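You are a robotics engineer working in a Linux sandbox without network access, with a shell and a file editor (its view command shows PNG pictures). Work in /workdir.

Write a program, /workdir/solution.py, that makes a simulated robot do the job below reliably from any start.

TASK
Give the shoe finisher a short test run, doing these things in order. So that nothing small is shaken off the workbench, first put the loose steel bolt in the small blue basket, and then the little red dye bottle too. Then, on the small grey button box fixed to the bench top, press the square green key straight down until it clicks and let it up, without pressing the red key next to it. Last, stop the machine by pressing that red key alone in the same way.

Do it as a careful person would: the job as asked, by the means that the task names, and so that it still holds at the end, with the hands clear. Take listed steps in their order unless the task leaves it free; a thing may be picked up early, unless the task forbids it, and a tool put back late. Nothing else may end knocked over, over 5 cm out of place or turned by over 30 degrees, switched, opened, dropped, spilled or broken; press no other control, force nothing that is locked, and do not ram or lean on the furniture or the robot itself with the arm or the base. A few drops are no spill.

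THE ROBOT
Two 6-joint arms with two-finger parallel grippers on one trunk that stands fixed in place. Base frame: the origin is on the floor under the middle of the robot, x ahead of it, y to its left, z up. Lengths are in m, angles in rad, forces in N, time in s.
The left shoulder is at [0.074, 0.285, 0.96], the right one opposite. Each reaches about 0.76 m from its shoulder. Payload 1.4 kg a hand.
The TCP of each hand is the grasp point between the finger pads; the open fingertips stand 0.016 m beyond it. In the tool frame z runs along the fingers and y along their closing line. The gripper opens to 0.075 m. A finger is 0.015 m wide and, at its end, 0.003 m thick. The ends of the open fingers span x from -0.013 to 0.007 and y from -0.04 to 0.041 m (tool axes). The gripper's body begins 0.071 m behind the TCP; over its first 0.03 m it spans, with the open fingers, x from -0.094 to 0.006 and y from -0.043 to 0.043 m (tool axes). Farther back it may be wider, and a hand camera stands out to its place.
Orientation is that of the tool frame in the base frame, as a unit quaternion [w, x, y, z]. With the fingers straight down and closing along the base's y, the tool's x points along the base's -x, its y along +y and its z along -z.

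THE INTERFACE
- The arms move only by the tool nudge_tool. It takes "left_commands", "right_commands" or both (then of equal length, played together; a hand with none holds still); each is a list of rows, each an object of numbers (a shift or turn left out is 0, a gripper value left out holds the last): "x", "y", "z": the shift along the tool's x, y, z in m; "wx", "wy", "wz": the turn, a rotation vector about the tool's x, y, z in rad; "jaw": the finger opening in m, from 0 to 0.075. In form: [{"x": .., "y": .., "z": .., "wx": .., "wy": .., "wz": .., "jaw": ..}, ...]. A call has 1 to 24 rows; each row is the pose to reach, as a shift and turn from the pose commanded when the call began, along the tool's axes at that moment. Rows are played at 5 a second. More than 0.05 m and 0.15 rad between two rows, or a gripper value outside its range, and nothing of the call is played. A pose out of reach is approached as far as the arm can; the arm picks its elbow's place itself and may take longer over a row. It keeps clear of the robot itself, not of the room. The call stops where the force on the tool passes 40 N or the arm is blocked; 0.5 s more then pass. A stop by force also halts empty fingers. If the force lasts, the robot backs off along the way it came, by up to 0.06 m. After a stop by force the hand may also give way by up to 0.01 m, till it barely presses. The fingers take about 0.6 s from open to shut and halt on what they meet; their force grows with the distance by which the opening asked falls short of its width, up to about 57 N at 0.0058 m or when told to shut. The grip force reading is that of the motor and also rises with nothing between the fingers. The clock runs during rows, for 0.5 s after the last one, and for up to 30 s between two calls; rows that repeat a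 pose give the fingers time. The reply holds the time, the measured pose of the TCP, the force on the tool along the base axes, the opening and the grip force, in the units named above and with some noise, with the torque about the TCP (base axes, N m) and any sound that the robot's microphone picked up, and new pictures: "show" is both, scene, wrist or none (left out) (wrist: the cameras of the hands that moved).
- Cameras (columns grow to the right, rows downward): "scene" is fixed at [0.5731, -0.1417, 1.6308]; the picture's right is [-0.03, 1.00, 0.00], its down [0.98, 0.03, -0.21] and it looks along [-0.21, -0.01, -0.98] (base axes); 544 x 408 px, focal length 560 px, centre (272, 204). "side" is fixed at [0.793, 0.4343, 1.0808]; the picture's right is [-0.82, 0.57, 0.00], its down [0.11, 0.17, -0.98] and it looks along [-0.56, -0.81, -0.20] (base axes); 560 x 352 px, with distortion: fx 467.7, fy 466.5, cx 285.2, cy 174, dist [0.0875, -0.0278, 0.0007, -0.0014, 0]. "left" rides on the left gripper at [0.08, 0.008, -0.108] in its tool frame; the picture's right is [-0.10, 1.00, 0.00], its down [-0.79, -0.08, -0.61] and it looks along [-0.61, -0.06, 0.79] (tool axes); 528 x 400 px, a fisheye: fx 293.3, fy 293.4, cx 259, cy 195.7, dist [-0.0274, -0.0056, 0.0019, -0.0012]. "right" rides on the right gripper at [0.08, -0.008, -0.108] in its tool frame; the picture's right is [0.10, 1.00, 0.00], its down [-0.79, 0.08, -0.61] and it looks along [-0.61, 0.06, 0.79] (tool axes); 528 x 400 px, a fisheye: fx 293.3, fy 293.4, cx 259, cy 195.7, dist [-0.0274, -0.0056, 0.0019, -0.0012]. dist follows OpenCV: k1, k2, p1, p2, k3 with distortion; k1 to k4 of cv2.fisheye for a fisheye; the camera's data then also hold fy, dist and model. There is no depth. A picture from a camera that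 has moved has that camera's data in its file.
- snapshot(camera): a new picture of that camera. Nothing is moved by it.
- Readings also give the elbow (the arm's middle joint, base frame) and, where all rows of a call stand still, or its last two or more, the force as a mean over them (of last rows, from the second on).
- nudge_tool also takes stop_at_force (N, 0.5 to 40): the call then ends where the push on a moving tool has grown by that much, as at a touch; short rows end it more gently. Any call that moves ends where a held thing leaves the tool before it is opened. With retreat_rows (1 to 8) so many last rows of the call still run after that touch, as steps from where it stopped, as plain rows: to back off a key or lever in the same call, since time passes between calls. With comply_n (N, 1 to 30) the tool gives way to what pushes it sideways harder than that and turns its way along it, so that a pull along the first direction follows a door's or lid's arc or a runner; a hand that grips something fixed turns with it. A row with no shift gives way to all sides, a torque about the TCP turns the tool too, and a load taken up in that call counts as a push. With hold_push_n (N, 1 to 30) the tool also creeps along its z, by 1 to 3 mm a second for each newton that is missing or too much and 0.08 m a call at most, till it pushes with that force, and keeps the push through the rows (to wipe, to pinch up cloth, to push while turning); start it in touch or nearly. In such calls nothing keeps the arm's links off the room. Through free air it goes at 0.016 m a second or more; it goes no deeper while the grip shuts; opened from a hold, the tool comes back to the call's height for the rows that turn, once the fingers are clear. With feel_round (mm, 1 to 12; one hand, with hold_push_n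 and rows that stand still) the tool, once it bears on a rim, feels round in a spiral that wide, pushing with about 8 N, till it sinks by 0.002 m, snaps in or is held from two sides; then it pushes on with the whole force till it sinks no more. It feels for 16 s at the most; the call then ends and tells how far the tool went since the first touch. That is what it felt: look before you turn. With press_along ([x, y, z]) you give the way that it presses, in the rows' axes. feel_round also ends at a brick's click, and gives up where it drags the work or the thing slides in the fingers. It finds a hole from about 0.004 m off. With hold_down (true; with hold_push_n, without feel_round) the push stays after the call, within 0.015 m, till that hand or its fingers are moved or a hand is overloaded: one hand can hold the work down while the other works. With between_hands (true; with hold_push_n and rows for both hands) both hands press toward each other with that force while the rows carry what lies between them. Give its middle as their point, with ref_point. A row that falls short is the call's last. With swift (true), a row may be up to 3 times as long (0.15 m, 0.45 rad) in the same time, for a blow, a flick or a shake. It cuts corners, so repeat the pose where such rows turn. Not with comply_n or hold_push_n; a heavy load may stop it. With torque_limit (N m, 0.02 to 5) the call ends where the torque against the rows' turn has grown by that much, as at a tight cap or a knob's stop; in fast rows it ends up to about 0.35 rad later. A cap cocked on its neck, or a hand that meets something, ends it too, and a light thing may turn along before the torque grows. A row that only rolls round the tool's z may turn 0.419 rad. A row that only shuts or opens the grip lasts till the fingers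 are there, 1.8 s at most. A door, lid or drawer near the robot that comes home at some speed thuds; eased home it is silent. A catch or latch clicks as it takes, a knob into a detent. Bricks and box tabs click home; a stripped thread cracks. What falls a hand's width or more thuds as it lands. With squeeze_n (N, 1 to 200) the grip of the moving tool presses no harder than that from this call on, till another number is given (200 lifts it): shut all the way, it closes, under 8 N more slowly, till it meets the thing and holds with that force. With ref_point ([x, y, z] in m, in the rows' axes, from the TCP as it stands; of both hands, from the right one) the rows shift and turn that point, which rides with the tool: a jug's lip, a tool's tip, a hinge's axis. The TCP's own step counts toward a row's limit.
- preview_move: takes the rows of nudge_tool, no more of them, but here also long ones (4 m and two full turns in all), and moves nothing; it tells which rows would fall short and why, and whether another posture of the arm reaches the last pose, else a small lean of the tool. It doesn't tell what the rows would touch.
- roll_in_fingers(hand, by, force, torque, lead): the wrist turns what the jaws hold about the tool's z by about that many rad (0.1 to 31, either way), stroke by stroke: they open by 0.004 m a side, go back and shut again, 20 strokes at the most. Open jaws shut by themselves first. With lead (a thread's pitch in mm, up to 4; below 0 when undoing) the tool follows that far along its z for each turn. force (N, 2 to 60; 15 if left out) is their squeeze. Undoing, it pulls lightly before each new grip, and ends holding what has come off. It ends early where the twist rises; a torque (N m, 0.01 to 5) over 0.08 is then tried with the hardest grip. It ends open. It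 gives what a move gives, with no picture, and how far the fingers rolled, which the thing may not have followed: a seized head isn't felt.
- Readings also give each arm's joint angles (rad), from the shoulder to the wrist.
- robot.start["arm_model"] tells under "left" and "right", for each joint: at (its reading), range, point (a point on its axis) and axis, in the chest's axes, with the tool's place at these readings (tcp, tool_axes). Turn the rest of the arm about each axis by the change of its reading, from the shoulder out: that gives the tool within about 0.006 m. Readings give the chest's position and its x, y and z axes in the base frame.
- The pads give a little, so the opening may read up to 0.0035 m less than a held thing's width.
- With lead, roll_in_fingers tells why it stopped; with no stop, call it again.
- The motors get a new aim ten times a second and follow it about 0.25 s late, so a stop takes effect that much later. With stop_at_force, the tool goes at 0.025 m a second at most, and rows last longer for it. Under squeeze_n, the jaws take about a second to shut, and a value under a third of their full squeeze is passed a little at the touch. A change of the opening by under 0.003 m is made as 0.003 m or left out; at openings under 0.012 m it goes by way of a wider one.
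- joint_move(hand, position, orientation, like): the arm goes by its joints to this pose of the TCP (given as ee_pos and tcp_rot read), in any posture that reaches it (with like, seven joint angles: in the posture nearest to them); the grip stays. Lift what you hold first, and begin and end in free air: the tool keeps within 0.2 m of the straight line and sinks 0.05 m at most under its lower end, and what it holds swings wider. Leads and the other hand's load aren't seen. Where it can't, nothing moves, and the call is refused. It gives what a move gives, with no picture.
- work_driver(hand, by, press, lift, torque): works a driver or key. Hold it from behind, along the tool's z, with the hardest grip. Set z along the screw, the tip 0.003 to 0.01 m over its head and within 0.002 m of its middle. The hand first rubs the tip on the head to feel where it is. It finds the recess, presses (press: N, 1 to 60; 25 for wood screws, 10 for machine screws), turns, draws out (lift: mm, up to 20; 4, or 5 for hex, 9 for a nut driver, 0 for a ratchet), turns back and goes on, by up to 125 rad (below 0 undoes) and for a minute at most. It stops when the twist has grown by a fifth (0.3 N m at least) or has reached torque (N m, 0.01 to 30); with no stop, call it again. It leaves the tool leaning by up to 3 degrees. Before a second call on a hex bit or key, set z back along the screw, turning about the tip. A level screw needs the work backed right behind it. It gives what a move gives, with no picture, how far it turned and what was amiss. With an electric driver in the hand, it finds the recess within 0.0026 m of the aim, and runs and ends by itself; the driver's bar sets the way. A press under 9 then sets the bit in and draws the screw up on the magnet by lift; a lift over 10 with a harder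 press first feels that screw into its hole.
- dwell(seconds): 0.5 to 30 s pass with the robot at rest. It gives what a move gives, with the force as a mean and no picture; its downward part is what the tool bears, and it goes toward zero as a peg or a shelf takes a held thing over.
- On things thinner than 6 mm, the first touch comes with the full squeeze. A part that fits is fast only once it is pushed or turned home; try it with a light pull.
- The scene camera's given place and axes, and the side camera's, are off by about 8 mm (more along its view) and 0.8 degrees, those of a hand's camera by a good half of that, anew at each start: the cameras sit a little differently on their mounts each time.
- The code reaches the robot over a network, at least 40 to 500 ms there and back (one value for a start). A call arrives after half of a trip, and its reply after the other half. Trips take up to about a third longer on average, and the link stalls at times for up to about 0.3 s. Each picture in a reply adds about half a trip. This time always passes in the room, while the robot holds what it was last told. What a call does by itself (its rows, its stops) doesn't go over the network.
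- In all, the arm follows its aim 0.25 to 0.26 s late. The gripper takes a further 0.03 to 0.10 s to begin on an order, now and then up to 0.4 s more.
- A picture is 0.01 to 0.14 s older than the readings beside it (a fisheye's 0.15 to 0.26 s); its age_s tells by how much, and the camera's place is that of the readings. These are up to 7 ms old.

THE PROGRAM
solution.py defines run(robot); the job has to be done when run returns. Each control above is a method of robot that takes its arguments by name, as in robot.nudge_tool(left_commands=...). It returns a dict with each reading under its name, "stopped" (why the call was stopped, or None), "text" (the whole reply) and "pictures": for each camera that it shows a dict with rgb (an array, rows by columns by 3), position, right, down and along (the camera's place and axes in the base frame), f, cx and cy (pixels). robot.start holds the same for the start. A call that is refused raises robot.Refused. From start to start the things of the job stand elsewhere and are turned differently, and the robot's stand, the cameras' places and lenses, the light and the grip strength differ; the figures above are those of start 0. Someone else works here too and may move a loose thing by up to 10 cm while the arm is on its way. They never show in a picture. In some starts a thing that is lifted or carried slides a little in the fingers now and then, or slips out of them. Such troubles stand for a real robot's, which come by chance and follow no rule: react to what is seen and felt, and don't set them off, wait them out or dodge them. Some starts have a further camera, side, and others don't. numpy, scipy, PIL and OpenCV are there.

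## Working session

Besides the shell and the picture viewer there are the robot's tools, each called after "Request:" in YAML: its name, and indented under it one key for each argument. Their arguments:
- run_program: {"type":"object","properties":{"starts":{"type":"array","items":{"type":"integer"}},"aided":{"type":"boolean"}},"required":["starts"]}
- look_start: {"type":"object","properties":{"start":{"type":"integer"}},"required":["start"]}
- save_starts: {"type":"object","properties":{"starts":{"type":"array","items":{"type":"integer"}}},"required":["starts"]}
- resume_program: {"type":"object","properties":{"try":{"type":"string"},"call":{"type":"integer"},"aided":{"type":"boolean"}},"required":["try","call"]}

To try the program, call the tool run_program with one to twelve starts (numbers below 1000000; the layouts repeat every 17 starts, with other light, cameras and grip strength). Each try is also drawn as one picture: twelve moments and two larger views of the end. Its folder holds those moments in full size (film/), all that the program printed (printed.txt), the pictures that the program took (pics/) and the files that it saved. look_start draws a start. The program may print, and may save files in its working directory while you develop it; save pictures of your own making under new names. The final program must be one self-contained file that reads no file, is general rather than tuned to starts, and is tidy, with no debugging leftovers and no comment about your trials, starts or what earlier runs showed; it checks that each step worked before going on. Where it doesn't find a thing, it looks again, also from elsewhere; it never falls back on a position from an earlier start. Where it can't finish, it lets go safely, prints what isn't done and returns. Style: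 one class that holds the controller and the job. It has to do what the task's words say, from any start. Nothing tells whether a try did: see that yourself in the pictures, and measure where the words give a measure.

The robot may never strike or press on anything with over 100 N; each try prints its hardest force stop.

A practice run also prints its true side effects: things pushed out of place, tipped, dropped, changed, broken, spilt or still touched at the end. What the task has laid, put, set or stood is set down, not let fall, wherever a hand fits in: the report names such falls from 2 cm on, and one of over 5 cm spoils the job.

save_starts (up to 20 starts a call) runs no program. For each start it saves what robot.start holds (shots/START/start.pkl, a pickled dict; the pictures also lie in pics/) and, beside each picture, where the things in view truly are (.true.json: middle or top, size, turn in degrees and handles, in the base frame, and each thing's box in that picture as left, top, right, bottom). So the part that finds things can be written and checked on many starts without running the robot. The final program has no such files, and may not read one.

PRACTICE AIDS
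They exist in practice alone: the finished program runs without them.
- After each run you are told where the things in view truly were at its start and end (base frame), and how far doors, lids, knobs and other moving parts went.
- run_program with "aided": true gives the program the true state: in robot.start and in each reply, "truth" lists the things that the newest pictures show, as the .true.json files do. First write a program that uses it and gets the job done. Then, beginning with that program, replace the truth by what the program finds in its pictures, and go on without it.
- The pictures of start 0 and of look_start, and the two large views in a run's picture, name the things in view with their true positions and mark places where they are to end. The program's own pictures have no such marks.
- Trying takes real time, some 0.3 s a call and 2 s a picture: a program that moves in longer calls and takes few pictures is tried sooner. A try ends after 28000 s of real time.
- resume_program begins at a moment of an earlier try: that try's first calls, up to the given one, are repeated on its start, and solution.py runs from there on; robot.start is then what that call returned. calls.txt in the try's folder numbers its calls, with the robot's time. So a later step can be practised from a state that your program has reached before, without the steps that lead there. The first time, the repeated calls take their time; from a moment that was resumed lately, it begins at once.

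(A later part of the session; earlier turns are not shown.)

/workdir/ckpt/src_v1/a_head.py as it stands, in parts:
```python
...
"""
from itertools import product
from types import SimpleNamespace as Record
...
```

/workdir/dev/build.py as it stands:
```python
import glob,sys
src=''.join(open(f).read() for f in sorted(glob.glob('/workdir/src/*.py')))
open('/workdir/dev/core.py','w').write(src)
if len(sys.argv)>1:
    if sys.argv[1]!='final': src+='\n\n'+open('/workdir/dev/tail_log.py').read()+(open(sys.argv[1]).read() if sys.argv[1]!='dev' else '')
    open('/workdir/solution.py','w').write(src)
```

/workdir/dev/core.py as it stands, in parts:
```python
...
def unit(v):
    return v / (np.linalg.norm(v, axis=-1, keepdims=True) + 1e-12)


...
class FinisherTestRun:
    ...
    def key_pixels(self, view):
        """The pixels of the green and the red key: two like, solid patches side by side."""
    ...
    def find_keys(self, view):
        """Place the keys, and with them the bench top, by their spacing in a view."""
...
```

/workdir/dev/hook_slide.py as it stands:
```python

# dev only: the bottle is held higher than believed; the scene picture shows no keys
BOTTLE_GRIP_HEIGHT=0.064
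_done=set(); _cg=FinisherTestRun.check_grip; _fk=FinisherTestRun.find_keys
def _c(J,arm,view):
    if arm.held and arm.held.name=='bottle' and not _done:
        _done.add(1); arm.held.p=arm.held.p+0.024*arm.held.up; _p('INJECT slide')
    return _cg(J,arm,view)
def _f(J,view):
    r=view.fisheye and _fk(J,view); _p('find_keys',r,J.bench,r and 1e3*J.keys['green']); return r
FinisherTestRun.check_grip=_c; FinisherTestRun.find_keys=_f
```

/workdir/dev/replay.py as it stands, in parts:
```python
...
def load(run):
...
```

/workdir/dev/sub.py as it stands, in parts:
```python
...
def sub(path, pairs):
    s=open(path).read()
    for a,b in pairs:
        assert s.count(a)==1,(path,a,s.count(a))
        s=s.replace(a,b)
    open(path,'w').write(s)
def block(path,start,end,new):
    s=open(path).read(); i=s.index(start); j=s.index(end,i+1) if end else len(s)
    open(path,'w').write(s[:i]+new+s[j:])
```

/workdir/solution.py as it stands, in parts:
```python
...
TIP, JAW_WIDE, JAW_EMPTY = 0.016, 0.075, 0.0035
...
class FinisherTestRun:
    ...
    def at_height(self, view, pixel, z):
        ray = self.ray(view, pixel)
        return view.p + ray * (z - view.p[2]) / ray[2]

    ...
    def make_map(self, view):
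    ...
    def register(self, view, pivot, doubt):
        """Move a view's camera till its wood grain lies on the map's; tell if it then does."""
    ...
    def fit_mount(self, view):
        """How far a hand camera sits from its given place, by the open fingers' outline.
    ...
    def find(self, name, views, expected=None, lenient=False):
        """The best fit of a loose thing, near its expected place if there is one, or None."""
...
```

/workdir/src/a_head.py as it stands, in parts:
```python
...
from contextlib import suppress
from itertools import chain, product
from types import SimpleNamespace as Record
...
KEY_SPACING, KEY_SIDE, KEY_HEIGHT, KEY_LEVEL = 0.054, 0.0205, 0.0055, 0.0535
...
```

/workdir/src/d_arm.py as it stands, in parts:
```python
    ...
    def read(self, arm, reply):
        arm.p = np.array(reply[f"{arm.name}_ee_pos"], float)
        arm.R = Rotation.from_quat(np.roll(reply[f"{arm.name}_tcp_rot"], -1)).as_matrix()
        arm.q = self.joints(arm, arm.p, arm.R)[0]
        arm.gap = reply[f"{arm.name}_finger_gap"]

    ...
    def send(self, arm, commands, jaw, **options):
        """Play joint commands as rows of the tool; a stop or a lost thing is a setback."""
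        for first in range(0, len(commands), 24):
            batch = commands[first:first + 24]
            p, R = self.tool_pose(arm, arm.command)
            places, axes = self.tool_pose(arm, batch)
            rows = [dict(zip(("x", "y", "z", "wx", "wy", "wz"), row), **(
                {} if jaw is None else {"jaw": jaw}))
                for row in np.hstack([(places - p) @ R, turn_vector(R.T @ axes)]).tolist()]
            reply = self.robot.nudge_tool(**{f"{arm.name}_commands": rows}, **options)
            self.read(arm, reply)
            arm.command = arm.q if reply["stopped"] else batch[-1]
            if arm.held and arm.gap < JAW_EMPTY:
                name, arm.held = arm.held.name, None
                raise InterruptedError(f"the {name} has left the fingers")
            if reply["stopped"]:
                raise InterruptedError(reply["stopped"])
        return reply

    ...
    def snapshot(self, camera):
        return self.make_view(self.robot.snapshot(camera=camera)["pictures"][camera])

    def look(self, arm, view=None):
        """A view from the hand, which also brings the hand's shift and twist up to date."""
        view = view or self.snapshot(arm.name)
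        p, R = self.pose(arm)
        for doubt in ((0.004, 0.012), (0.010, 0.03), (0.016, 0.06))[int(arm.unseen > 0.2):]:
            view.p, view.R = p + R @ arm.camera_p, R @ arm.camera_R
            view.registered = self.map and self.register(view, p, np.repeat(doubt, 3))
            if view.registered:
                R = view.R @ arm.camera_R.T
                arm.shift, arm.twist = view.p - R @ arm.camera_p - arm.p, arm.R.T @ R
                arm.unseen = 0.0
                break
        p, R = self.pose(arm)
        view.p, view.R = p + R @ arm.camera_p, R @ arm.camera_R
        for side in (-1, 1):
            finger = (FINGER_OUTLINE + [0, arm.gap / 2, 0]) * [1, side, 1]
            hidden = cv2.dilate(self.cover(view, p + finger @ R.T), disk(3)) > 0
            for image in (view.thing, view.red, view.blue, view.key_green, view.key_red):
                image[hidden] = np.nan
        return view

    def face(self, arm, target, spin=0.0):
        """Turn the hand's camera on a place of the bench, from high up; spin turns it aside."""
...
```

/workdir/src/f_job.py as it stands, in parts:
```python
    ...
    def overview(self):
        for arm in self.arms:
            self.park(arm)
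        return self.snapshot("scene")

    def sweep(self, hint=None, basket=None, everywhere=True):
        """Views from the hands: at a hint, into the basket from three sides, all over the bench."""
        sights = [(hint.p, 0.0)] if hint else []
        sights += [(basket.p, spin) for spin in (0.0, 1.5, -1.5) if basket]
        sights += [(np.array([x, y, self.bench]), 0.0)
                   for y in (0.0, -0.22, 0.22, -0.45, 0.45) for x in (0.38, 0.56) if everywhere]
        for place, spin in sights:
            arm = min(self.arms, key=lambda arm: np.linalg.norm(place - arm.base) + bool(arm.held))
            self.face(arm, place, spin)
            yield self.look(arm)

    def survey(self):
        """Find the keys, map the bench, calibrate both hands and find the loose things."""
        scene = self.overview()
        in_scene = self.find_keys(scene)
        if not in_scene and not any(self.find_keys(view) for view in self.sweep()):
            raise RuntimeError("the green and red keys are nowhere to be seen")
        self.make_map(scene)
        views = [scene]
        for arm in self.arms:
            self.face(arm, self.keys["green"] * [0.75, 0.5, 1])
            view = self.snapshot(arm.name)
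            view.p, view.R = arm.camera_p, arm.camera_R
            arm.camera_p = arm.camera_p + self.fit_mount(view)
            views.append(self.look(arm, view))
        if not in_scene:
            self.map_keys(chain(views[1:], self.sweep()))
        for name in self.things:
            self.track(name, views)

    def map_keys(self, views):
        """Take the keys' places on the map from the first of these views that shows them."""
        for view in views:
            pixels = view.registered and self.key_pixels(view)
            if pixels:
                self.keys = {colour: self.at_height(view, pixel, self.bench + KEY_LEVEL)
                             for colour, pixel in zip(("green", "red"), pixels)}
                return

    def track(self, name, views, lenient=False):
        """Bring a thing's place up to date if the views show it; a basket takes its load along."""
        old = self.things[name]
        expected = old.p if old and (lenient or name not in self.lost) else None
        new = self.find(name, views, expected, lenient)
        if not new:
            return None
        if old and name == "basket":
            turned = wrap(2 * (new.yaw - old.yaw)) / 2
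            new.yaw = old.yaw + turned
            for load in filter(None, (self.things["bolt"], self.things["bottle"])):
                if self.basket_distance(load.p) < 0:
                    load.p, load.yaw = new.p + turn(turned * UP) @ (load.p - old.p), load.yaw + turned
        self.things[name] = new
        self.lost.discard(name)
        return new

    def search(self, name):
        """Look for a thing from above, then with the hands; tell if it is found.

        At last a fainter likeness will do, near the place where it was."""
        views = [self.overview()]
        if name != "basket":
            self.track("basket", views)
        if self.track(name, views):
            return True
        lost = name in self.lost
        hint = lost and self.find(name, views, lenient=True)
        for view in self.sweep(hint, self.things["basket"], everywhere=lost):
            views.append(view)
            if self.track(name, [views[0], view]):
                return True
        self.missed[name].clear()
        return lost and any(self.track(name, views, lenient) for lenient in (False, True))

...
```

```bash
cd /workdir && cat src/e_plan.py; cat dev/tail_log.py; cat dev/summ.py; cat dev/sub.py
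```

```text
    # ------------------------------------------------------------------ planning

    @staticmethod
    def finger_points(gap):
        """Points on the edges of the fingers, in the tool's frame."""
        height = np.arange(0, 0.076, 0.005)
        back = -np.interp(height, (0, 0.039, 0.055, 0.075), (0.013, 0.042, 0.058, 0.089))
        thick = np.interp(height, (0, 0.056, 0.075), (0.003, 0.020, 0.024))
        return np.vstack([
            np.column_stack([0.007 + (back - 0.007) * share,
                             side * (gap / 2 + (1 - 0.6 * share) * thick), TIP - height])
            for share in (0.0, 0.3, 0.65, 1.0) for side in (-1, 1)])

    def obstacles(self, but):
        """What stands on the bench, as boxes of (middle, yaw, half sizes, height)."""
        boxes = self.fixtures()
        for name, thing in self.things.items():
            if thing and name not in but:
                if name == "basket":
                    half, height = BASKET_HALF, BASKET_HEIGHT
                else:
                    length, radius = PROFILES[name][-1, 0], PROFILES[name][0, 1]
                    half = np.array([radius if thing.upright else length / 2, radius])
                    height = length if thing.upright else 2 * radius
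                boxes.append((thing.p, thing.yaw, half, height))
        return boxes

    def clearance(self, points, boxes):
        return np.min([np.maximum(self.box_distance(points, middle, yaw, half),
                                  points[..., 2] - self.bench - height)
                       for middle, yaw, half, height in boxes], axis=(0, -1))

    def is_hidden(self, view, thing):
        """Whether the view can't show much of a bolt or bottle at its known place."""
        length = PROFILES[thing.name][-1, 0]
        points = thing.p + np.outer(np.linspace(-0.45, 0.45, 7) * length, thing.axis)
        sight = np.linspace(points, view.p, 40, axis=1)
        image = self.bolt_image(view) if thing.name == "bolt" else view.thing
        return np.mean((self.clearance(sight, self.obstacles([thing.name])) < 0)
                       | np.isnan(self.sample(view, image, points[None])[0])) > 0.25

    def room_in_basket(self, points):
        """How far points are within the basket's walls or above its rim."""
        return np.maximum(-self.basket_distance(points) - BASKET_WALL,
                          points[..., 2] - self.bench - BASKET_HEIGHT).min(axis=-1)

    def route(self, p, R, rise):
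        """The way out from a pose: a place straight above it, then one at travelling height."""
        above, back = p + rise * UP, UP - R[..., 2]
        height = max(TRAVEL_HEIGHT, *(BASKET_HEIGHT + 0.045 + self.hanging(a) for a in self.arms))
        climb = np.maximum(self.bench + height - above[..., 2:], 0.0)
        return above, above + back / back[..., 2:] * climb

    def reach_cost(self, arm, places, R):
        room = np.min([self.joints(arm, p - arm.shift, R @ arm.twist.T)[1] for p in places], axis=0)
        return 3 * shortfall(room, 0.25) + WORST_COST * (room < 0.03)

    def repeat_cost(self, arm, p, R):
        """A pose that was tried before and has not worked is avoided."""
        return sum(3 * np.exp(-np.square((p - plan.p) / 0.02).sum(axis=1)
                              - np.square((R - plan.R) / 0.5).sum(axis=(1, 2)))
                   for plan in self.tried if plan.arm is arm)

    def pose_cost(self, arm, p, R, rise, fingers, boxes):
        """The cost of poses of a hand in the open: for reach, for tight room and for tilt."""
        hand = np.vstack([fingers, HAND_BODY]) @ np.swapaxes(R, 1, 2)
        above, hover = self.route(p, R, rise)
        clear = np.minimum(self.clearance(hand + p[:, None], boxes),
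                           self.clearance(hand[:, len(fingers):] + hover[:, None], boxes))
        return (self.reach_cost(arm, (p, above, hover), R) + self.repeat_cost(arm, p, R)
                + 2 * shortfall(clear, 0.02) + 3 * shortfall(clear, 0.005) + 4 * (1 + R[:, 2, 2]))

    def plan_pick(self, arm, thing, jaw):
        """The best grip on a thing that also lets this arm bring it to the basket."""
        if thing.upright:
            yaws, rolls, slides = np.arange(0, 2 * np.pi, np.pi / 12), [0.0], [0.0]
        else:
            yaws, rolls = thing.yaw + np.array([0, np.pi]), np.linspace(-0.5, 0.5, 11)
            slides = (-0.01, 0.0, 0.008, 0.015)
        yaw, pitch, roll, slide = np.transpose(list(
            product(yaws, np.linspace(-0.5, 0.9, 21), rolls, slides)))
        R, fingers = attitude(yaw, pitch, roll), self.finger_points(jaw)
        p = thing.p + np.outer(slide, thing.axis) - R @ [-0.001, 0.0, TIP - 0.005]
        p[:, 2] = (self.bench + BOTTLE_GRIP_HEIGHT * thing.upright
                   - (R[:, 2] @ fingers.T).min(axis=1))
        rise = 0.045 if thing.upright else 0.014 + 1.4 * PROFILES[thing.name][0, 1]
        thickness = THICKNESS[thing.name]
        tip_height = (jaw + thickness) / 2 * np.sin(roll)  # of the upper finger, once it is shut
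        cost = (self.pose_cost(arm, p, R, rise, fingers, self.obstacles([thing.name]))
                + np.square(2.5 * tip_height / thickness) + 3 * shortfall(jaw - thickness, 0.022)
                + np.square(slide / np.where(slide > 0, 0.014, 0.008)))
        basket = self.things["basket"].p
        toward = np.arctan2(*(basket - arm.base)[1::-1])
        entry = np.tile(basket + 0.14 * UP - 0.015 * heading(toward), (len(p), 1))
        tilt = np.minimum(pitch + (0.0 if thing.upright else 0.6), 0.9)
        cost += 0.7 * self.reach_cost(arm, [entry], attitude(toward, tilt))
        best = np.argmin(cost)
        return Record(arm=arm, p=p[best], R=R[best], rise=rise, jaw=jaw, cost=cost[best])

    def plan_place(self, arm):
        """The best pose to let go of the held thing, low down in the basket.

        A trial is the place along and across the basket, the gap left under the thing, and
        the hand's yaw, pitch and roll."""
        held, basket = arm.held, self.things["basket"]
        length, radius = PROFILES[held.name][-1, 0], PROFILES[held.name][0, 1]
        ends = np.outer([-1, 1], held.axis * length / 2)
        fingers = self.finger_points(JAW_TO_RELEASE[held.name])
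        rest = np.array([np.arctan2(-held.up[0], -held.up[2]), np.arcsin(held.up[1])])
        leeway = 0.05 if held.upright else 0.45
        floor = basket.p + BASKET_FLOOR * UP
        sides = heading(basket.yaw + np.array([0, np.pi / 2]))
        boxes, others = self.obstacles([held.name]), self.obstacles([held.name, "basket"])

        def poses(trials):
            R = attitude(trials[:, 3], *(rest + leeway * trials[:, 4:]).T)
            gap = np.abs(trials[:, 2:3]) * (not held.upright)
            height = gap + np.abs(R[:, 2] @ ends[0])[:, None] + radius * (not held.upright)
            middle = floor + trials[:, :2] @ sides + height * UP
            return middle - R @ held.p, R, middle, gap

        def cost(trials):
            p, R, middle, gap = poses(trials)
            turned = np.swapaxes(R, 1, 2)
            level = (middle[:, None] + ends @ turned) * [1, 1, 0] + self.bench * UP
            hand = p[:, None] + fingers @ turned
            tight = np.minimum(self.room_in_basket(hand), self.clearance(hand, others))
            body = self.clearance(p[:, None] + HAND_BODY @ turned, boxes)
            room = np.minimum(self.room_in_basket(level), self.clearance(level, others)) - radius
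            sinking = middle[:, 2] - floor[2] - (length / 2 if held.upright else radius)
            places = (p, *self.route(p, R, BASKET_HEIGHT + 0.008 - gap))
            return (self.reach_cost(arm, places, R) + self.repeat_cost(arm, p, R)
                    + 3 * shortfall(tight, 0.007) + 3 * shortfall(tight, 0.0015)
                    + 3 * shortfall(body, 0.008) + 3 * shortfall(room, 0.012)
                    + np.square(gap[:, 0] / (1.6 * radius)) + WORST_COST * (sinking > 0.042)
                    + np.square(trials[:, 4:]).sum(axis=1) + 2 * (1 + R[:, 2, 2])
                    + (held.name == "bolt") * 1.5 * shortfall(np.abs(trials[:, 0]), 0.036))

        bounds = np.array([0.045, 0.012, 3.5 * radius, np.pi, 1.2, 1.2])
        trials = self.random.uniform(-bounds, bounds, (5000, 6))
        rough, found = cost(trials), []
        for _ in range(4):
            seed = trials[np.argmin(rough)]
            found.append(self.climb(lambda some, _: -cost(some), seed,
                                    bounds / [5, 3, 5, 12, 4, 4], range(8)))
            rough[(trials[:, 0] * seed[0] > 0) & (np.cos(trials[:, 3] - seed[3]) > 0.7)] = np.inf
        costs = cost(np.array(found))
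        (p,), (R,), _, ((gap,),) = poses(found[np.argmin(costs)][None])
        return Record(arm=arm, p=p, R=R, rise=BASKET_HEIGHT + 0.008 - gap, jaw=None,
                      cost=costs.min())

    def plan_press(self, arm, colour):
        """The best pose of the shut fingers on the middle of a key."""
        yaw, pitch, roll = np.transpose(list(product(
            np.arange(-2.4, 2.5, 0.2), np.linspace(0, 0.9, 14), np.linspace(-0.6, 0.6, 7))))
        R = attitude(yaw, pitch, roll)
        fingers = self.finger_points(0.0)
        contact = np.column_stack([np.interp(pitch, (0, 0.2), (-0.002, 0.005)), 0 * yaw, TIP + 0 * yaw])
        p = self.keys[colour] - np.einsum("nij,nj->ni", R, contact)
        p[:, 2] = self.keys[colour][2] + KEY_HEIGHT / 2 - (R[:, 2] @ fingers.T).min(axis=1)
        cost = np.square(roll / 0.4) + self.pose_cost(arm, p, R, 0.014, fingers, self.obstacles([])[1:])
        best = np.argmin(cost)
        return Record(arm=arm, p=p[best], R=R[best], rise=0.014, cost=cost[best])
import pickle as _pk, time as _tm, traceback as _tb
_F=open('log.txt','w'); _V=[]; _S=Record(t=0,J=None,truth={},last=None)
np.set_printoptions(linewidth=220,suppress=True,precision=1)
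def _p(*a): print(f'{_S.t:6.1f}',*a,file=_F,flush=True)
def _ang(R): return np.degrees(Rotation.from_matrix(R@turn([0,np.pi,0])).as_euler('ZXY'))[[0,2,1]]*[1,-1,1]
class _Proxy:
    def __init__(s,r): s.r=r; s.start=r.start; s.Refused=r.Refused; s.n=0
    def __getattr__(s,k):
        f=getattr(s.r,k)
        def g(**kw):
            rep=f(**kw); s.n+=1; _S.t=rep.get('t',_S.t); _S.n=s.n
            if 't' in rep: _S.last=rep
            if rep.get('stopped') or rep.get('heard'): _p('   !!',s.n,k,rep.get('stopped'),rep.get('heard'))
            for t in rep.get('truth') or []: _S.truth[t['name']]=t
            return rep
        return g
def _wrap(name,after=None,before=None):
    f=getattr(FinisherTestRun,name)
    def g(self,*a,**k):
        if before: before(self,*a,**k)
        try: r=f(self,*a,**k)
        except (InterruptedError,RuntimeError) as e:
            if name in('pick','place','search','press','survey'): _p('EXC',name,e)
            raise
        if after: after(self,r,*a,**k)
        return r
    setattr(FinisherTestRun,name,g)
def _mv(J,r,arm,p,R,pace=0,jaw=None,push=None):
    P,Q=J.pose(arm); _p(f'  #{_S.n} move',arm.name[0],1e3*(p-(J.bench or 0)*UP),'err',1e3*(P-p),'%.1fd'%np.degrees(np.linalg.norm(turn_vector(Q@R.T))),f'Fz {r[arm.name+"_wrist_force"][2]}' if push is None else f'push {push} F {r[arm.name+"_wrist_force"]} dq {1e3*(arm.command-arm.q-arm.offset-arm.play)}',f'gap {arm.gap*1e3:.1f}')
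def _lk0(J,arm,*a): _S.sh=arm.shift.copy()
def _lk(J,v,arm,*a):
    P,Q=J.pose(arm); low=(P+J.finger_points(arm.gap)@Q.T)[:,2].min()-J.bench
    _p(f'  #{_S.n} look',arm.name[0],'cc %.2f'%getattr(v,'likeness',0),'FAIL' if arm.unseen else '','d',1e3*(arm.shift-_S.sh),'tip %.1f'%(1e3*low))
    _V.append(dict(n=_S.n,cam=arm.name,p=v.p,R=v.R,tool=(P,Q),gap=arm.gap,held=arm.held and {k:x for k,x in vars(arm.held).items() if k!='home'},bench=J.bench,keys=J.keys,things={k:x and dict(vars(x)) for k,x in J.things.items()},truth=dict(_S.truth),ok=not arm.unseen,cam_p=arm.camera_p,cam_R=arm.camera_R))
def _fd(J,f,name,views,expected=None,lenient=False):
    _p('  find',name,len(views),*(('%.2f'%f.score,1e3*f.p[:2],'%.0f'%np.degrees(f.yaw),'up' if f.upright else '','' if expected is None else 'off %.1f'%(1e3*np.linalg.norm((f.p-expected)[:2]))) if f else ('NONE',)))
_wrap('move',_mv); _wrap('look',_lk,_lk0); _wrap('find',_fd)
_wrap('set_jaw',lambda J,r,arm,jaw,**k:_p(f'  #{_S.n} jaw',jaw,'gap',arm.gap,_S.last[arm.name+'_grip_force']))
_wrap('fit_keys',lambda J,r,v:_p('  keys %.2f'%v.key_fit,'NOKEY' if r is None else 1e3*r))
_wrap('press',None,lambda J,pl,c:_p('APPROACH',c,pl.arm.name,'cost %.1f'%pl.cost,_ang(pl.R)))
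_wrap('is_hidden',lambda J,r,v,t:r and _p('  HIDDEN',t.name))
_wrap('fit_grip',lambda J,r,v,a:_p('  grip %.1f mm %.0f d'%(1e3*r[0],np.degrees(r[1]))))
_wrap('fit_mount',lambda J,r,v:_p('mount',1e3*r,'bench %.3f'%J.bench))
_wrap('approach',None,lambda J,pl,n,*a:_p('APPROACH',n,pl.arm.name,'cost %.1f'%pl.cost,_ang(pl.R),'rise %.0f'%(1e3*pl.rise),pl.jaw))
for _n in('pick','place','search','press_key','survey','withdraw','put_back'): _wrap(_n,None,lambda J,*a,_n=_n:_p(_n.upper(),*[getattr(x,'name',x) for x in a]))
def run(robot):
    t0=_tm.process_time()
    try:
        J=_S.J=FinisherTestRun(_Proxy(robot)); J.run()
    except Exception:
        _p(_tb.format_exc()); raise
    finally:
        _pk.dump(_V,open('views.pkl','wb')); _p('cpu %.0f'%(_tm.process_time()-t0))
"""summ.py RUNPREFIX... : compact summary of logs"""
import sys,glob,re
for a in sys.argv[1:]:
  for d in sorted(glob.glob(f'/workdir/runs/{a}*')):
    try: L=open(d+'/log.txt').read().splitlines()
    except Exception as e: print(d,'no log'); continue
    out=[]
    for l in L:
        t=l[:6].strip(); r=l[7:].strip()
        if r.startswith('APPROACH'): m=re.match(r'APPROACH (\w+) (\w)\w+ cost (\S+)',r); out.append(f'{m[2]}{m[3]}')
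        elif r.startswith(('PICK','PLACE','SEARCH','PRESS','WITHDRAW','PUT_BACK')): out.append(f'|{float(t):.0f} {r}')
        elif r.startswith('EXC'): out.append('<'+r[4:60]+'>')
        elif r.startswith('!!'): out.append('!'+' '.join(x for x in r.split()[1:] if x not in('None','nudge_tool'))[:30])
        elif 'FAIL' in r: out.append(r.split()[0]+'FAIL')
        elif 'HIDDEN' in r: out.append('hid')
        elif 'NOKEY' in r: out.append('nk')
        elif 'NONE' in r: out.append('no-'+r.split()[1])
        elif ' jaw ' in r and r.split()[2]=='0.0': out.append('gap%.1f'%(1e3*float(r.split()[4])))
        elif r.startswith('cpu'): out.append(f'|{t} {r}')
        elif 'Traceback' in l or 'Error' in l: out.append(l)
    print(d.split('/')[-1],' '.join(out))
import os; os.chdir('/workdir')
def sub(path, pairs):
    s=open(path).read()
    for a,b in pairs:
        assert s.count(a)==1,(path,a,s.count(a))
        s=s.replace(a,b)
    open(path,'w').write(s)
def block(path,start,end,new):
    s=open(path).read(); i=s.index(start); j=s.index(end,i+1) if end else len(s)
    open(path,'w').write(s[:i]+new+s[j:])
```

```bash
cd /workdir && grep -h "left the tool" runs/017*/log.txt | head -3; python - <<'E'
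import sys; sys.path.insert(0,'dev')
from sub import *
sub('src/d_arm.py',[('''            if arm.held and arm.gap < JAW_EMPTY:
''','''            if arm.held and (arm.gap < JAW_EMPTY or "left the tool" in str(reply["stopped"])):
''')])
E
python dev/build.py dev/hook_slide.py && python -c "import ast;ast.parse(open('/workdir/solution.py').read())"
```

```text
 173.2    !! 105 nudge_tool stopped in row 9 (right hand): the held thing left the tool; the commanded pose is now the measured one None
 173.2 EXC pick stopped in row 9 (right hand): the held thing left the tool; the commanded pose is now the measured one
 104.3    !! 68 nudge_tool stopped in row 9 (left hand): the held thing left the tool; the commanded pose is now the measured one None
```

Request:
run_program:
  starts: [2]
  aided: true

```text
start 2: the program ran to its end; ended at 645 s after 378 calls; force stops 0; side effects: none; picture: runs/018_start2/film.png
truly, at the start (base frame, m): bolt middle [0.522, 0.212, 0.746], turned -54.0 degrees; small basket middle [0.46, 0.112, 0.777], turned -107.0 degrees; small dye bottle middle [0.47, 0.26, 0.776], turned 90.0 degrees; green bench button middle [0.559, -0.043, 0.793], slid to -0.0 (shut 0.0, open 0.005); red bench button middle [0.559, -0.097, 0.793], slid to -0.0 (shut 0.0, open 0.005); bottle cap middle [0.47, 0.26, 0.808], turned 90.0 degrees; red isolator switch middle [0.595, -0.199, 0.84], turned to 90.0 degrees (shut 0.0, open 90.0); top narrow drawer middle [0.401, -0.095, 0.601], slid to 0.0 (shut 0.0, open 0.27); horsehair shoe brush middle [0.588, 0.578, 0.76], turned -180.0 degrees; scouring sponge middle [0.605, 0.495, 0.756]; polish tin lid middle [0.595, 0.39, 0.756], turned -90.0 degrees
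truly, at the end (base frame, m): bolt middle [0.457, 0.117, 0.75], turned -125.0 degrees; small basket middle [0.46, 0.112, 0.777], turned -108.0 degrees; small dye bottle middle [0.505, 0.101, 0.78], turned -82.0 degrees; green bench button middle [0.559, -0.043, 0.793], slid to -0.0 (shut 0.0, open 0.005); red bench button middle [0.559, -0.097, 0.793], slid to -0.0 (shut 0.0, open 0.005); polish tin lid middle [0.595, 0.39, 0.756], turned -90.0 degrees; polish tin middle [0.595, 0.39, 0.749], turned -90.0 degrees; bottle cap middle [0.505, 0.101, 0.812], turned -82.0 degrees; scouring sponge middle [0.605, 0.495, 0.756]; horsehair shoe brush middle [0.588, 0.578, 0.76], turned -180.0 degrees
truly, parts that move: green bench button slides from 0 (shut) to 5 (open) mm: -0 at the start, -0 to -0 on the way, -0 at the end; red bench button slides from 0 (shut) to 5 (open) mm: -0 at the start, -0 to -0 on the way, -0 at the end; red isolator switch turns from 0 (shut) to 90 (open) degrees: 90 at the start, 90 to 90 on the way, 90 at the end; top narrow drawer slides from 0 (shut) to 270 (open) mm: 0 at the start, 0 to 0 on the way, 0 at the end; sole heel turns from 0 (shut) to 50 (open) degrees: 0 at the start, 0 to 0 on the way, 0 at the end; sole waist turns from 0 (shut) to 50 (open) degrees: -0 at the start, -0 to -0 on the way, -0 at the end; sole ball turns from 0 (shut) to 50 (open) degrees: 0 at the start, 0 to 0 on the way, 0 at the end; sole toe turns from 0 (shut) to 50 (open) degrees: -0 at the start, -0 to -0 on the way, -0 at the end
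Trying again: the basket has moved.
Trying again: no hand can get at what looks like the bottle.
Trying again: no hand can get at what looks like the bottle.
Trying again: the bottle is not between the fingers.
Trying again: the bottle is not between the fingers.
Trying again: the bottle has slid in the fingers.
Trying again: the bottle has slid in the fingers.
Stopped: the red key did not click. Not done: press the green key, press the red key.
```

```bash
cd /workdir && python dev/summ.py 018; grep -n "find_keys\|mount\|INJECT\|grip \|find " runs/018_start2/log.txt | head -70
```

```text
018_start2 #5FAIL #7FAIL no-bottle |35 PICK bolt l14.4 #25FAIL #27FAIL #29FAIL gap6.7 |64 PLACE left l4.8 <place the basket has moved> |74 PLACE left l4.2 |98 SEARCH bottle no-bottle no-bottle no-bottle no-bottle no-bottle |117 PICK bottle <pick no hand can get at what looks like the bottle> |117 SEARCH bottle no-bottle no-bottle no-bottle no-bottle no-bottle |146 PICK bottle <pick no hand can get at what looks like the bottle> |146 SEARCH bottle no-bottle no-bottle no-bottle no-bottle no-bottle no-bottle no-bottle no-bottle no-bottle no-bottle no-bottle no-bottle no-bottle |201 PICK bottle l4.0 hid #121FAIL hid #126FAIL gap0.0 <pick the bottle is not between the fingers> |226 SEARCH bottle no-bottle no-bottle no-bottle no-bottle no-bottle no-bottle no-bottle no-bottle no-bottle no-bottle no-bottle no-bottle no-bottle |280 PICK bottle l7.3 hid #165FAIL hid gap0.0 <pick the bottle is not between the fingers> |305 SEARCH bottle no-bottle no-bottle no-bottle no-bottle no-bottle no-bottle no-bottle no-bottle no-bottle no-bottle no-bottle no-bottle no-bottle no-bottle |361 PICK bottle l0.2 hid hid gap23.0 <pick the bottle has slid in the fingers> |381 PLACE left l1.7 <place the bottle has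 slid in the fingers> |396 PLACE left l3.1 no-bottle |421 SEARCH bottle |421 PRESS_KEY green l0.0 nk nk nk nk l0.0 nk nk nk #263FAIL nk l0.0 nk nk nk nk l0.0 nk nk nk l0.3 nk nk nk l0.4 nk #302FAIL nk #304FAIL nk |532 PRESS_KEY red l0.0 nk nk nk nk l0.0 nk nk nk nk l0.0 nk nk nk l0.1 nk nk nk l0.3 nk nk nk nk nk l0.9 nk nk nk nk |642 WITHDRAW |644.7 cpu 61
4:   4.9 find_keys False 0.7565999999999999 False
7:   8.3 find_keys False 0.7565999999999999 False
10:  10.5 find_keys True 0.7827957541197885 [550.3 -43.4 836.3]
12:  12.7 mount [-2.5  2.3  9.8] bench 0.783
16:  19.5 mount [-3.3 -2.  -1.2] bench 0.783
26:  35.1   find basket 3 0.61 [467.8 137.2] 163  
27:  35.1   find bolt 3 0.92 [532.7 233.7] 35  
28:  35.1   find bottle 3 NONE
34:  41.9   find bolt 1 0.79 [533.7 234.1] 37  off 1.1
37:  45.2   find bolt 1 0.42 [532.  236.4] 215  off 2.9
40:  47.2   find bolt 1 0.40 [533.1 237.9] 215  off 1.9
43:  49.1   find bolt 1 0.47 [528.4 234.9] 36  off 5.6
58:  69.7   find basket 1 0.30 [465.7 143.5] 162  off 6.6
61:  71.9   find basket 1 0.28 [481.5 136.7] 158  off 17.2
68:  77.2   find basket 1 0.45 [475.3 136.3] 163  off 6.3
71:  79.7   find basket 1 0.35 [476.1 135.9] 162  off 0.9
74:  81.4   find basket 1 0.36 [476.3 135.3] 162  off 0.6
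86:  98.5   find basket 2 0.62 [469.4 136.7] 163  off 7.1
87:  98.5   find bolt 2 0.71 [471.2 140. ] 325  off 17.6
89:  98.5   find basket 1 0.62 [469.7 136.5] -17  off 0.4
90:  98.5   find bottle 1 NONE
91:  98.5   find bottle 1 NONE
94: 102.2   find bottle 2 NONE
97: 106.2   find bottle 2 NONE
100: 113.4   find bottle 2 NONE
103: 117.1   find bottle 2 0.72 [508. 295.] 213  
108: 121.5   find basket 1 0.62 [469.8 136.3] 163  off 0.2
109: 121.5   find bottle 1 NONE
110: 121.5   find bottle 1 0.33 [ 724.9 -177.1] 171  
113: 125.0   find bottle 2 NONE
117: 131.2   find bottle 2 NONE
120: 135.3   find bottle 2 NONE
123: 142.4   find bottle 2 NONE
126: 146.1   find bottle 2 0.61 [508.7 295.9] 31  
131: 150.4   find basket 1 0.63 [469.6 136.4] 163  off 0.3
132: 150.4   find bottle 1 NONE
133: 150.4   find bottle 1 NONE
136: 153.5   find bottle 2 NONE
139: 157.6   find bottle 2 NONE
142: 164.7   find bottle 2 NONE
145: 168.3   find bottle 2 NONE
148: 170.8   find bottle 2 NONE
152: 177.0   find bottle 2 NONE
155: 179.6   find bottle 2 NONE
159: 185.2   find bottle 2 NONE
162: 188.1   find bottle 2 NONE
166: 193.4   find bottle 2 NONE
169: 196.2   find bottle 2 NONE
173: 201.1   find bottle 2 0.54 [518.2 265.1] 340  
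194: 228.6   find basket 1 0.63 [469.7 136.4] 163  off 0.2
195: 228.6   find bottle 1 NONE
196: 228.6   find bottle 1 NONE
199: 231.9   find bottle 2 NONE
202: 236.0   find bottle 2 NONE
205: 243.2   find bottle 2 NONE
208: 246.9   find bottle 2 NONE
211: 249.4   find bottle 2 NONE
215: 255.6   find bottle 2 NONE
218: 258.2   find bottle 2 NONE
222: 263.7   find bottle 2 NONE
225: 266.6   find bottle 2 NONE
229: 271.9   find bottle 2 NONE
232: 274.7   find bottle 2 NONE
236: 279.8   find bottle 2 0.50 [516.6 265.7] 341  
257: 307.5   find basket 1 0.62 [469.6 136.4] -17  off 0.2
258: 307.5   find bottle 1 NONE
259: 307.5   find bottle 1 NONE
262: 310.6   find bottle 2 NONE
265: 314.8   find bottle 2 NONE
268: 321.9   find bottle 2 NONE
```

View /workdir/runs/018_start2/film.png

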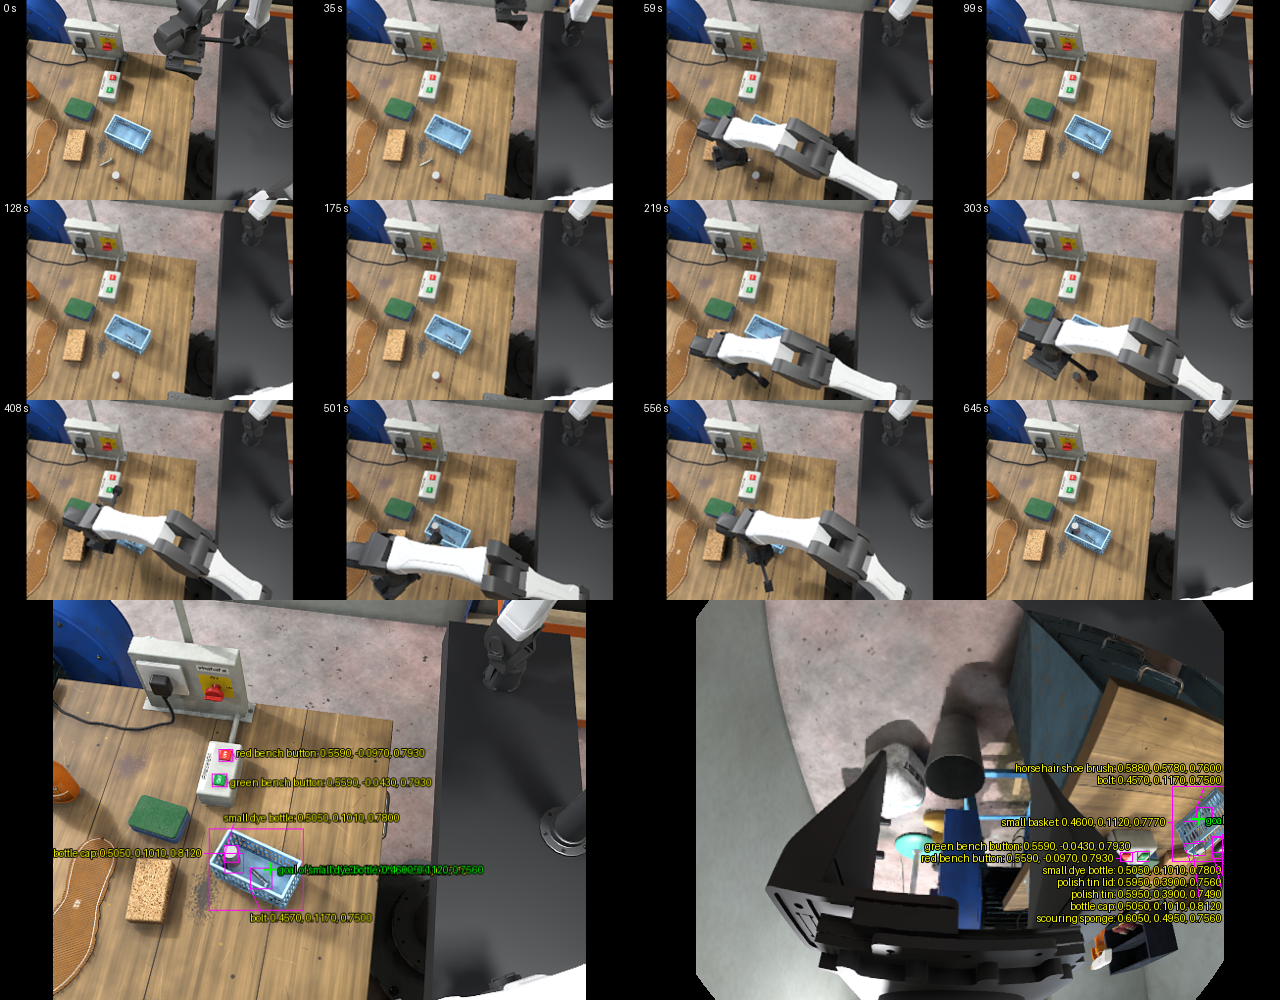

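```bash
cd /workdir && ls runs/018_start2/pics | head -14; sed -n 1,26p runs/018_start2/log.txt | cut -c1-170; python - <<'E'
import cv2,glob,numpy as np
f=sorted(glob.glob('/workdir/runs/018_start2/pics/*.png'))
f=[x for x in f if 'left' in x or 'right' in x][:6]
print(f)
im=[cv2.resize(cv2.imread(x),(396,300)) for x in f]
cv2.imwrite('/workdir/view/m.png',np.vstack([np.hstack(im[:3]),np.hstack(im[3:6])]))
E
```

```text
000_left.json
000_left.png
000_right.json
000_right.png
000_scene.json
000_scene.png
000_side.json
000_side.png
003_scene.json
003_scene.png
005_left.json
005_left.png
008_left.json
008_left.png
   0.0 SURVEY
   1.7   #1 move l [250.  419.9 243.5] err [0.1 0.6 0.9] 0.2d Fz 3.1 gap 74.9
   4.9   #2 move r [ 250.  -420.1  243.5] err [-1.8  0.  -3. ] 0.6d Fz -2.1 gap 74.9
   4.9 find_keys False 0.7565999999999999 False
   8.3   #4 move l [307.   68.4 210. ] err [-0.2  0.9 -2.6] 0.2d Fz -1.5 gap 74.9
   8.3   #5 look l cc 0.00 FAIL d [0. 0. 0.] tip 190.1
   8.3 find_keys False 0.7565999999999999 False
  10.5   #6 move l [437.3  73.6 210. ] err [-0.1 -3.1  1.8] 0.5d Fz -0.9 gap 74.9
  10.5   #7 look l cc 0.00 FAIL d [0. 0. 0.] tip 194.3
  10.5 find_keys True 0.7827957541197885 [550.3 -43.4 836.3]
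  12.7   #8 move l [338.8  45.7 210. ] err [ 1.9  0.7 -0.2] 0.4d Fz -2.3 gap 74.9
  12.7 mount [-2.5  2.3  9.8] bench 0.783
  12.7   #9 look l cc 0.86  d [21.7 34.3 20. ] tip 212.1
  16.4   #10 move l [250.  419.9 217.3] err [2.7 0.5 1.4] 0.8d Fz 0.0 gap 74.9
  19.5   #11 move r [334.2 -83.7 210. ] err [2.4 0.3 1.5] 0.4d Fz -2.1 gap 74.9
  19.5 mount [-3.3 -2.  -1.2] bench 0.783
  19.5   #12 look r cc 0.88  d [20.8 34.8 27.7] tip 221.2
  23.2   #13 move r [ 250.  -420.1  217.3] err [-0.9 -0.8  0.3] 0.4d Fz -1.5 gap 74.9
  26.4   #14 move l [307.   68.4 210. ] err [-1.4  3.4 -2.8] 0.7d Fz -0.3 gap 74.9
  26.4   #15 look l cc 0.88  d [4.  1.6 0.5] tip 190.4
  28.9   #16 move l [437.3  73.6 210. ] err [ 0.9 -1.2  2.1] 0.6d Fz -2.4 gap 74.9
  28.9   #17 look l cc 0.77  d [-5.8 -2.  -0. ] tip 194.2
  32.8   #18 move l [250.  419.9 217.3] err [1.5 2.9 0.4] 0.6d Fz -1.9 gap 74.9
  35.1   #19 move r [ 292.8 -241.8  210. ] err [-0.6  3.   0.6] 0.9d Fz -1.7 gap 74.9
  35.1   #20 look r cc 0.92  d [5.9 8.4 2.3] tip 196.0
  35.1   find basket 3 0.61 [467.8 137.2] 163  
['/workdir/runs/018_start2/pics/000_left.png', '/workdir/runs/018_start2/pics/000_right.png', '/workdir/runs/018_start2/pics/005_left.png', '/workdir/runs/018_start2/pics/008_left.png', '/workdir/runs/018_start2/pics/010_left.png', '/workdir/runs/018_start2/pics/014_right.png']
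```

View /workdir/view/m.png

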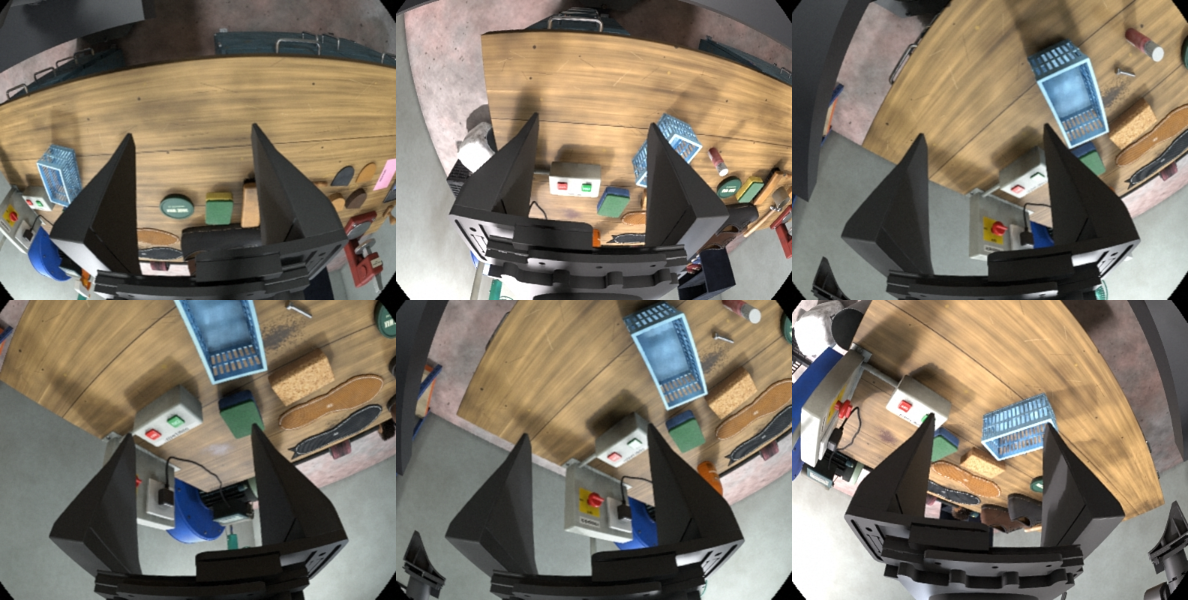

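```bash
cd /workdir && cat dev/showkey.py | head -30; cat dev/replay.py | head -40; ls runs | tail -30
```

```text
import sys; sys.path.insert(0,'/workdir/dev')
from replay import *; from mont import montage
ims=[];lab=[];cur=None
for a in sys.argv[1:]:
    if not a.isdigit(): J,V,view,S=load(a); continue
    v=[v for v in V if v['n']==int(a)][0]; w=view(v); d=J.fit_keys(w)
    c=np.mean([J.project(w,k+(d if d is not None else 0)) for k in J.keys.values()],axis=0); x0,y0=int(np.clip(c[0]-90,0,528-180)),int(np.clip(c[1]-55,0,400-110))
    K=2.4; crop=lambda im:cv2.resize(im[y0:y0+110,x0:x0+180],None,fx=K,fy=K,interpolation=cv2.INTER_CUBIC)
    im=crop(w.rgb.astype(np.uint8)); al=J.keys['red']-J.keys['green']; ax=heading(np.arctan2(al[1],al[0])+np.array([0,np.pi/2]))
    for k in J.keys.values():
        P=np.array([k+(d if d is not None else 0)+np.array([a,b])*KEY_SIDE/2@ax+z*KEY_HEIGHT/2*UP for a in(-1,1) for b in(-1,1) for z in(-1,1)])
        for u in J.project(w,P): cv2.circle(im,tuple(np.rint(((u-[x0,y0]+.5)*K-.5)*4).astype(int)),5,(0,255,255),-1,cv2.LINE_AA,2)
    P,Q=v['tool']; u=J.project(w,P+Q@[.007,0,TIP]); cv2.circle(im,tuple(np.rint(((u-[x0,y0]+.5)*K-.5)*4).astype(int)),8,(255,255,0),-1,cv2.LINE_AA,2)
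    ims.append(im); lab.append(f'{a} {w.key_fit:.2f} {d if d is None else 1e3*d}')
montage(ims,'/workdir/view/m.png',3,1,lab)
"""load a run's logged views for offline work"""
import sys,pickle,json,glob,re; sys.path.insert(0,'/workdir/dev')
from core import *
np.set_printoptions(linewidth=200,suppress=True,precision=1)
def pic(f):
    d=json.load(open(f[:-4]+'.json')); d['rgb']=cv2.imread(f)[...,::-1].copy(); return d
def load(run):
    d=f'/workdir/runs/{run}'; V=pickle.load(open(d+'/views.pkl','rb'))
    fs=sorted(f for f in glob.glob(d+'/pics/*.png') if not re.search(r'/000_',f))
    sc=[f for f in fs if 'scene' in f]; wr=[f for f in fs if 'scene' not in f]
    J=FinisherTestRun.__new__(FinisherTestRun); J.random=np.random.default_rng(0); J.bench=V[0]['bench']; J.keys=V[0]['keys']; J.things={}; J.missed={n:[] for n in SEEN}
    J.make_map(J.make_view(pic(sc[0])))
    for v,f in zip(V,wr): v['file']=f
    def view(v):
        w=J.make_view(pic(v['file'])); w.p,w.R=v['p'].copy(),v['R'].copy(); p,R=v['tool']
        J.things={k:x and Record(**x) for k,x in v['things'].items()}
        for side in (-1,1):
            finger=(FINGER_OUTLINE+[0,v['gap']/2,0])*[1,side,1]; hidden=cv2.dilate(J.cover(w,p+finger@R.T),disk(3))>0
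            w.thing[hidden]=w.red[hidden]=w.blue[hidden]=w.key_red[hidden]=w.key_green[hidden]=np.nan
        return w
    return J,V,view,[J.make_view(pic(f)) for f in sc]
011_start46
011_start48
011_start51
011_start56
012_start14
012_start15
012_start16
012_start22
012_start4
012_start51
012_start60
012_start9
013_start22
014_start14
014_start15
014_start16
014_start4
014_start51
014_start61
014_start62
014_start9
015_start0
015_start1
015_start2
015_start3
016_start0
016_start3
017_start15
017_start3
018_start2
```

```bash
cd /workdir && cat > dev/tscale.py <<'E'
import sys; sys.path.insert(0,'/workdir/dev')
from replay import *
rows=[]
for run in sys.argv[1:]:
    J,V,view,S=load(run); b0,k0=J.bench,dict(J.keys)
    for v in V:
        if not v['ok'] or v['p'][2]-b0<0.25: continue
        w=view(v); J.bench=b0
        if J.find_keys(w):
            s=(w.p[2]-J.bench)/(w.p[2]-b0); mid=(k0['green']+k0['red'])/2; d=mid-w.p; px=J.key_pixels(w)
            rows.append((s,-d[2]/np.linalg.norm(d),np.linalg.norm(px[0]-px[1]),abs(unit(d)@unit(k0['red']-k0['green']))))
            print(run,v['n'],'%.3f steep %.2f px %.0f along %.2f'%rows[-1])
E
python dev/tscale.py 014_start14 014_start15 014_start16 014_start4 014_start51 014_start61 014_start62 014_start9 013_start22 017_start3 2>&1 | tail -60
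```

```text
014_start14 24 1.010 steep 0.69 px 51 along 0.13
014_start14 35 1.013 steep 0.70 px 49 along 0.16
014_start15 8 1.050 steep 0.59 px 35 along 0.09
014_start15 21 0.994 steep 0.89 px 59 along 0.32
014_start16 5 0.561 steep 0.53 px 65 along 0.48
014_start16 11 0.990 steep 0.70 px 47 along 0.52
014_start51 8 1.061 steep 0.56 px 38 along 0.11
014_start51 20 0.993 steep 0.55 px 41 along 0.22
014_start51 31 0.997 steep 0.55 px 40 along 0.22
014_start61 11 1.006 steep 0.68 px 37 along 0.67
014_start61 22 1.019 steep 0.55 px 40 along 0.30
014_start61 37 1.030 steep 0.55 px 39 along 0.31
014_start61 52 1.012 steep 0.54 px 41 along 0.11
014_start62 32 0.965 steep 0.53 px 29 along 0.56
014_start62 37 1.006 steep 0.59 px 34 along 0.33
014_start62 39 0.953 steep 0.71 px 48 along 0.41
014_start62 44 0.991 steep 0.41 px 19 along 0.74
014_start9 8 1.024 steep 0.55 px 37 along 0.23
```

```bash
cd /workdir && python - <<'E'
import sys; sys.path.insert(0,'dev')
from sub import *
block('src/f_job.py','    def survey(self):','    def track(','''    def survey(self):
        """Find the keys, map the bench, calibrate both hands and find the loose things."""
        scene = self.overview()
        found = self.find_keys(scene)
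        self.make_map(scene)
        if not found:
            self.search_keys(scene)
        views = [scene]
        for arm in self.arms:
            self.face(arm, self.keys["green"] * [0.75, 0.5, 1])
            view = self.snapshot(arm.name)
            view.p, view.R = arm.camera_p, arm.camera_R
            arm.camera_p, arm.unseen = arm.camera_p + self.fit_mount(view), np.inf
            views.append(self.look(arm, view))
        for name in self.things:
            self.track(name, views)

    def search_keys(self, scene):
        """Find the keys with the hands, and bring the map to the scale that they give."""
        guess = self.bench
        for glimpse in self.sweep():
            pixels = self.key_pixels(glimpse)
            if not pixels:
                continue
            place = self.at_height(glimpse, np.mean(pixels, axis=0), guess + KEY_LEVEL)
            view = next(self.sweep(place))
            if view.registered and self.find_keys(view):
                scale = (view.p[2] - self.bench) / (view.p[2] - guess)
                if abs(scale - 1) < 0.1:
                    shift = (scale - 1) * (view.p - scene.p)
                    self.keys = {colour: key + shift for colour, key in self.keys.items()}
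                    self.bench += shift[2]
                    self.make_map(scene)
                    return
            self.bench = guess
        raise RuntimeError("the green and red keys are nowhere to be seen")

''')
sub('src/f_job.py',[('sights = [(hint.p, 0.0)] if hint else []','sights = [] if hint is None else [(hint, 0.0)]'),
('''        hint = lost and self.find(name, views, lenient=True)
        for view in self.sweep(hint, self''','''        faint = self.find(name, views, lenient=True) if lost else None
        for view in self.sweep(faint and faint.p, self''')])
sub('src/d_arm.py',[('view.registered = self.map and self.register(','view.registered = self.register(')])
sub('src/a_head.py',[('from itertools import chain, product','from itertools import product')])
E
grep -n "chain" src/*.py; python dev/build.py dev/hook_slide.py && python -c "import ast;ast.parse(open('/workdir/solution.py').read())"
```

```text
(no output)
```

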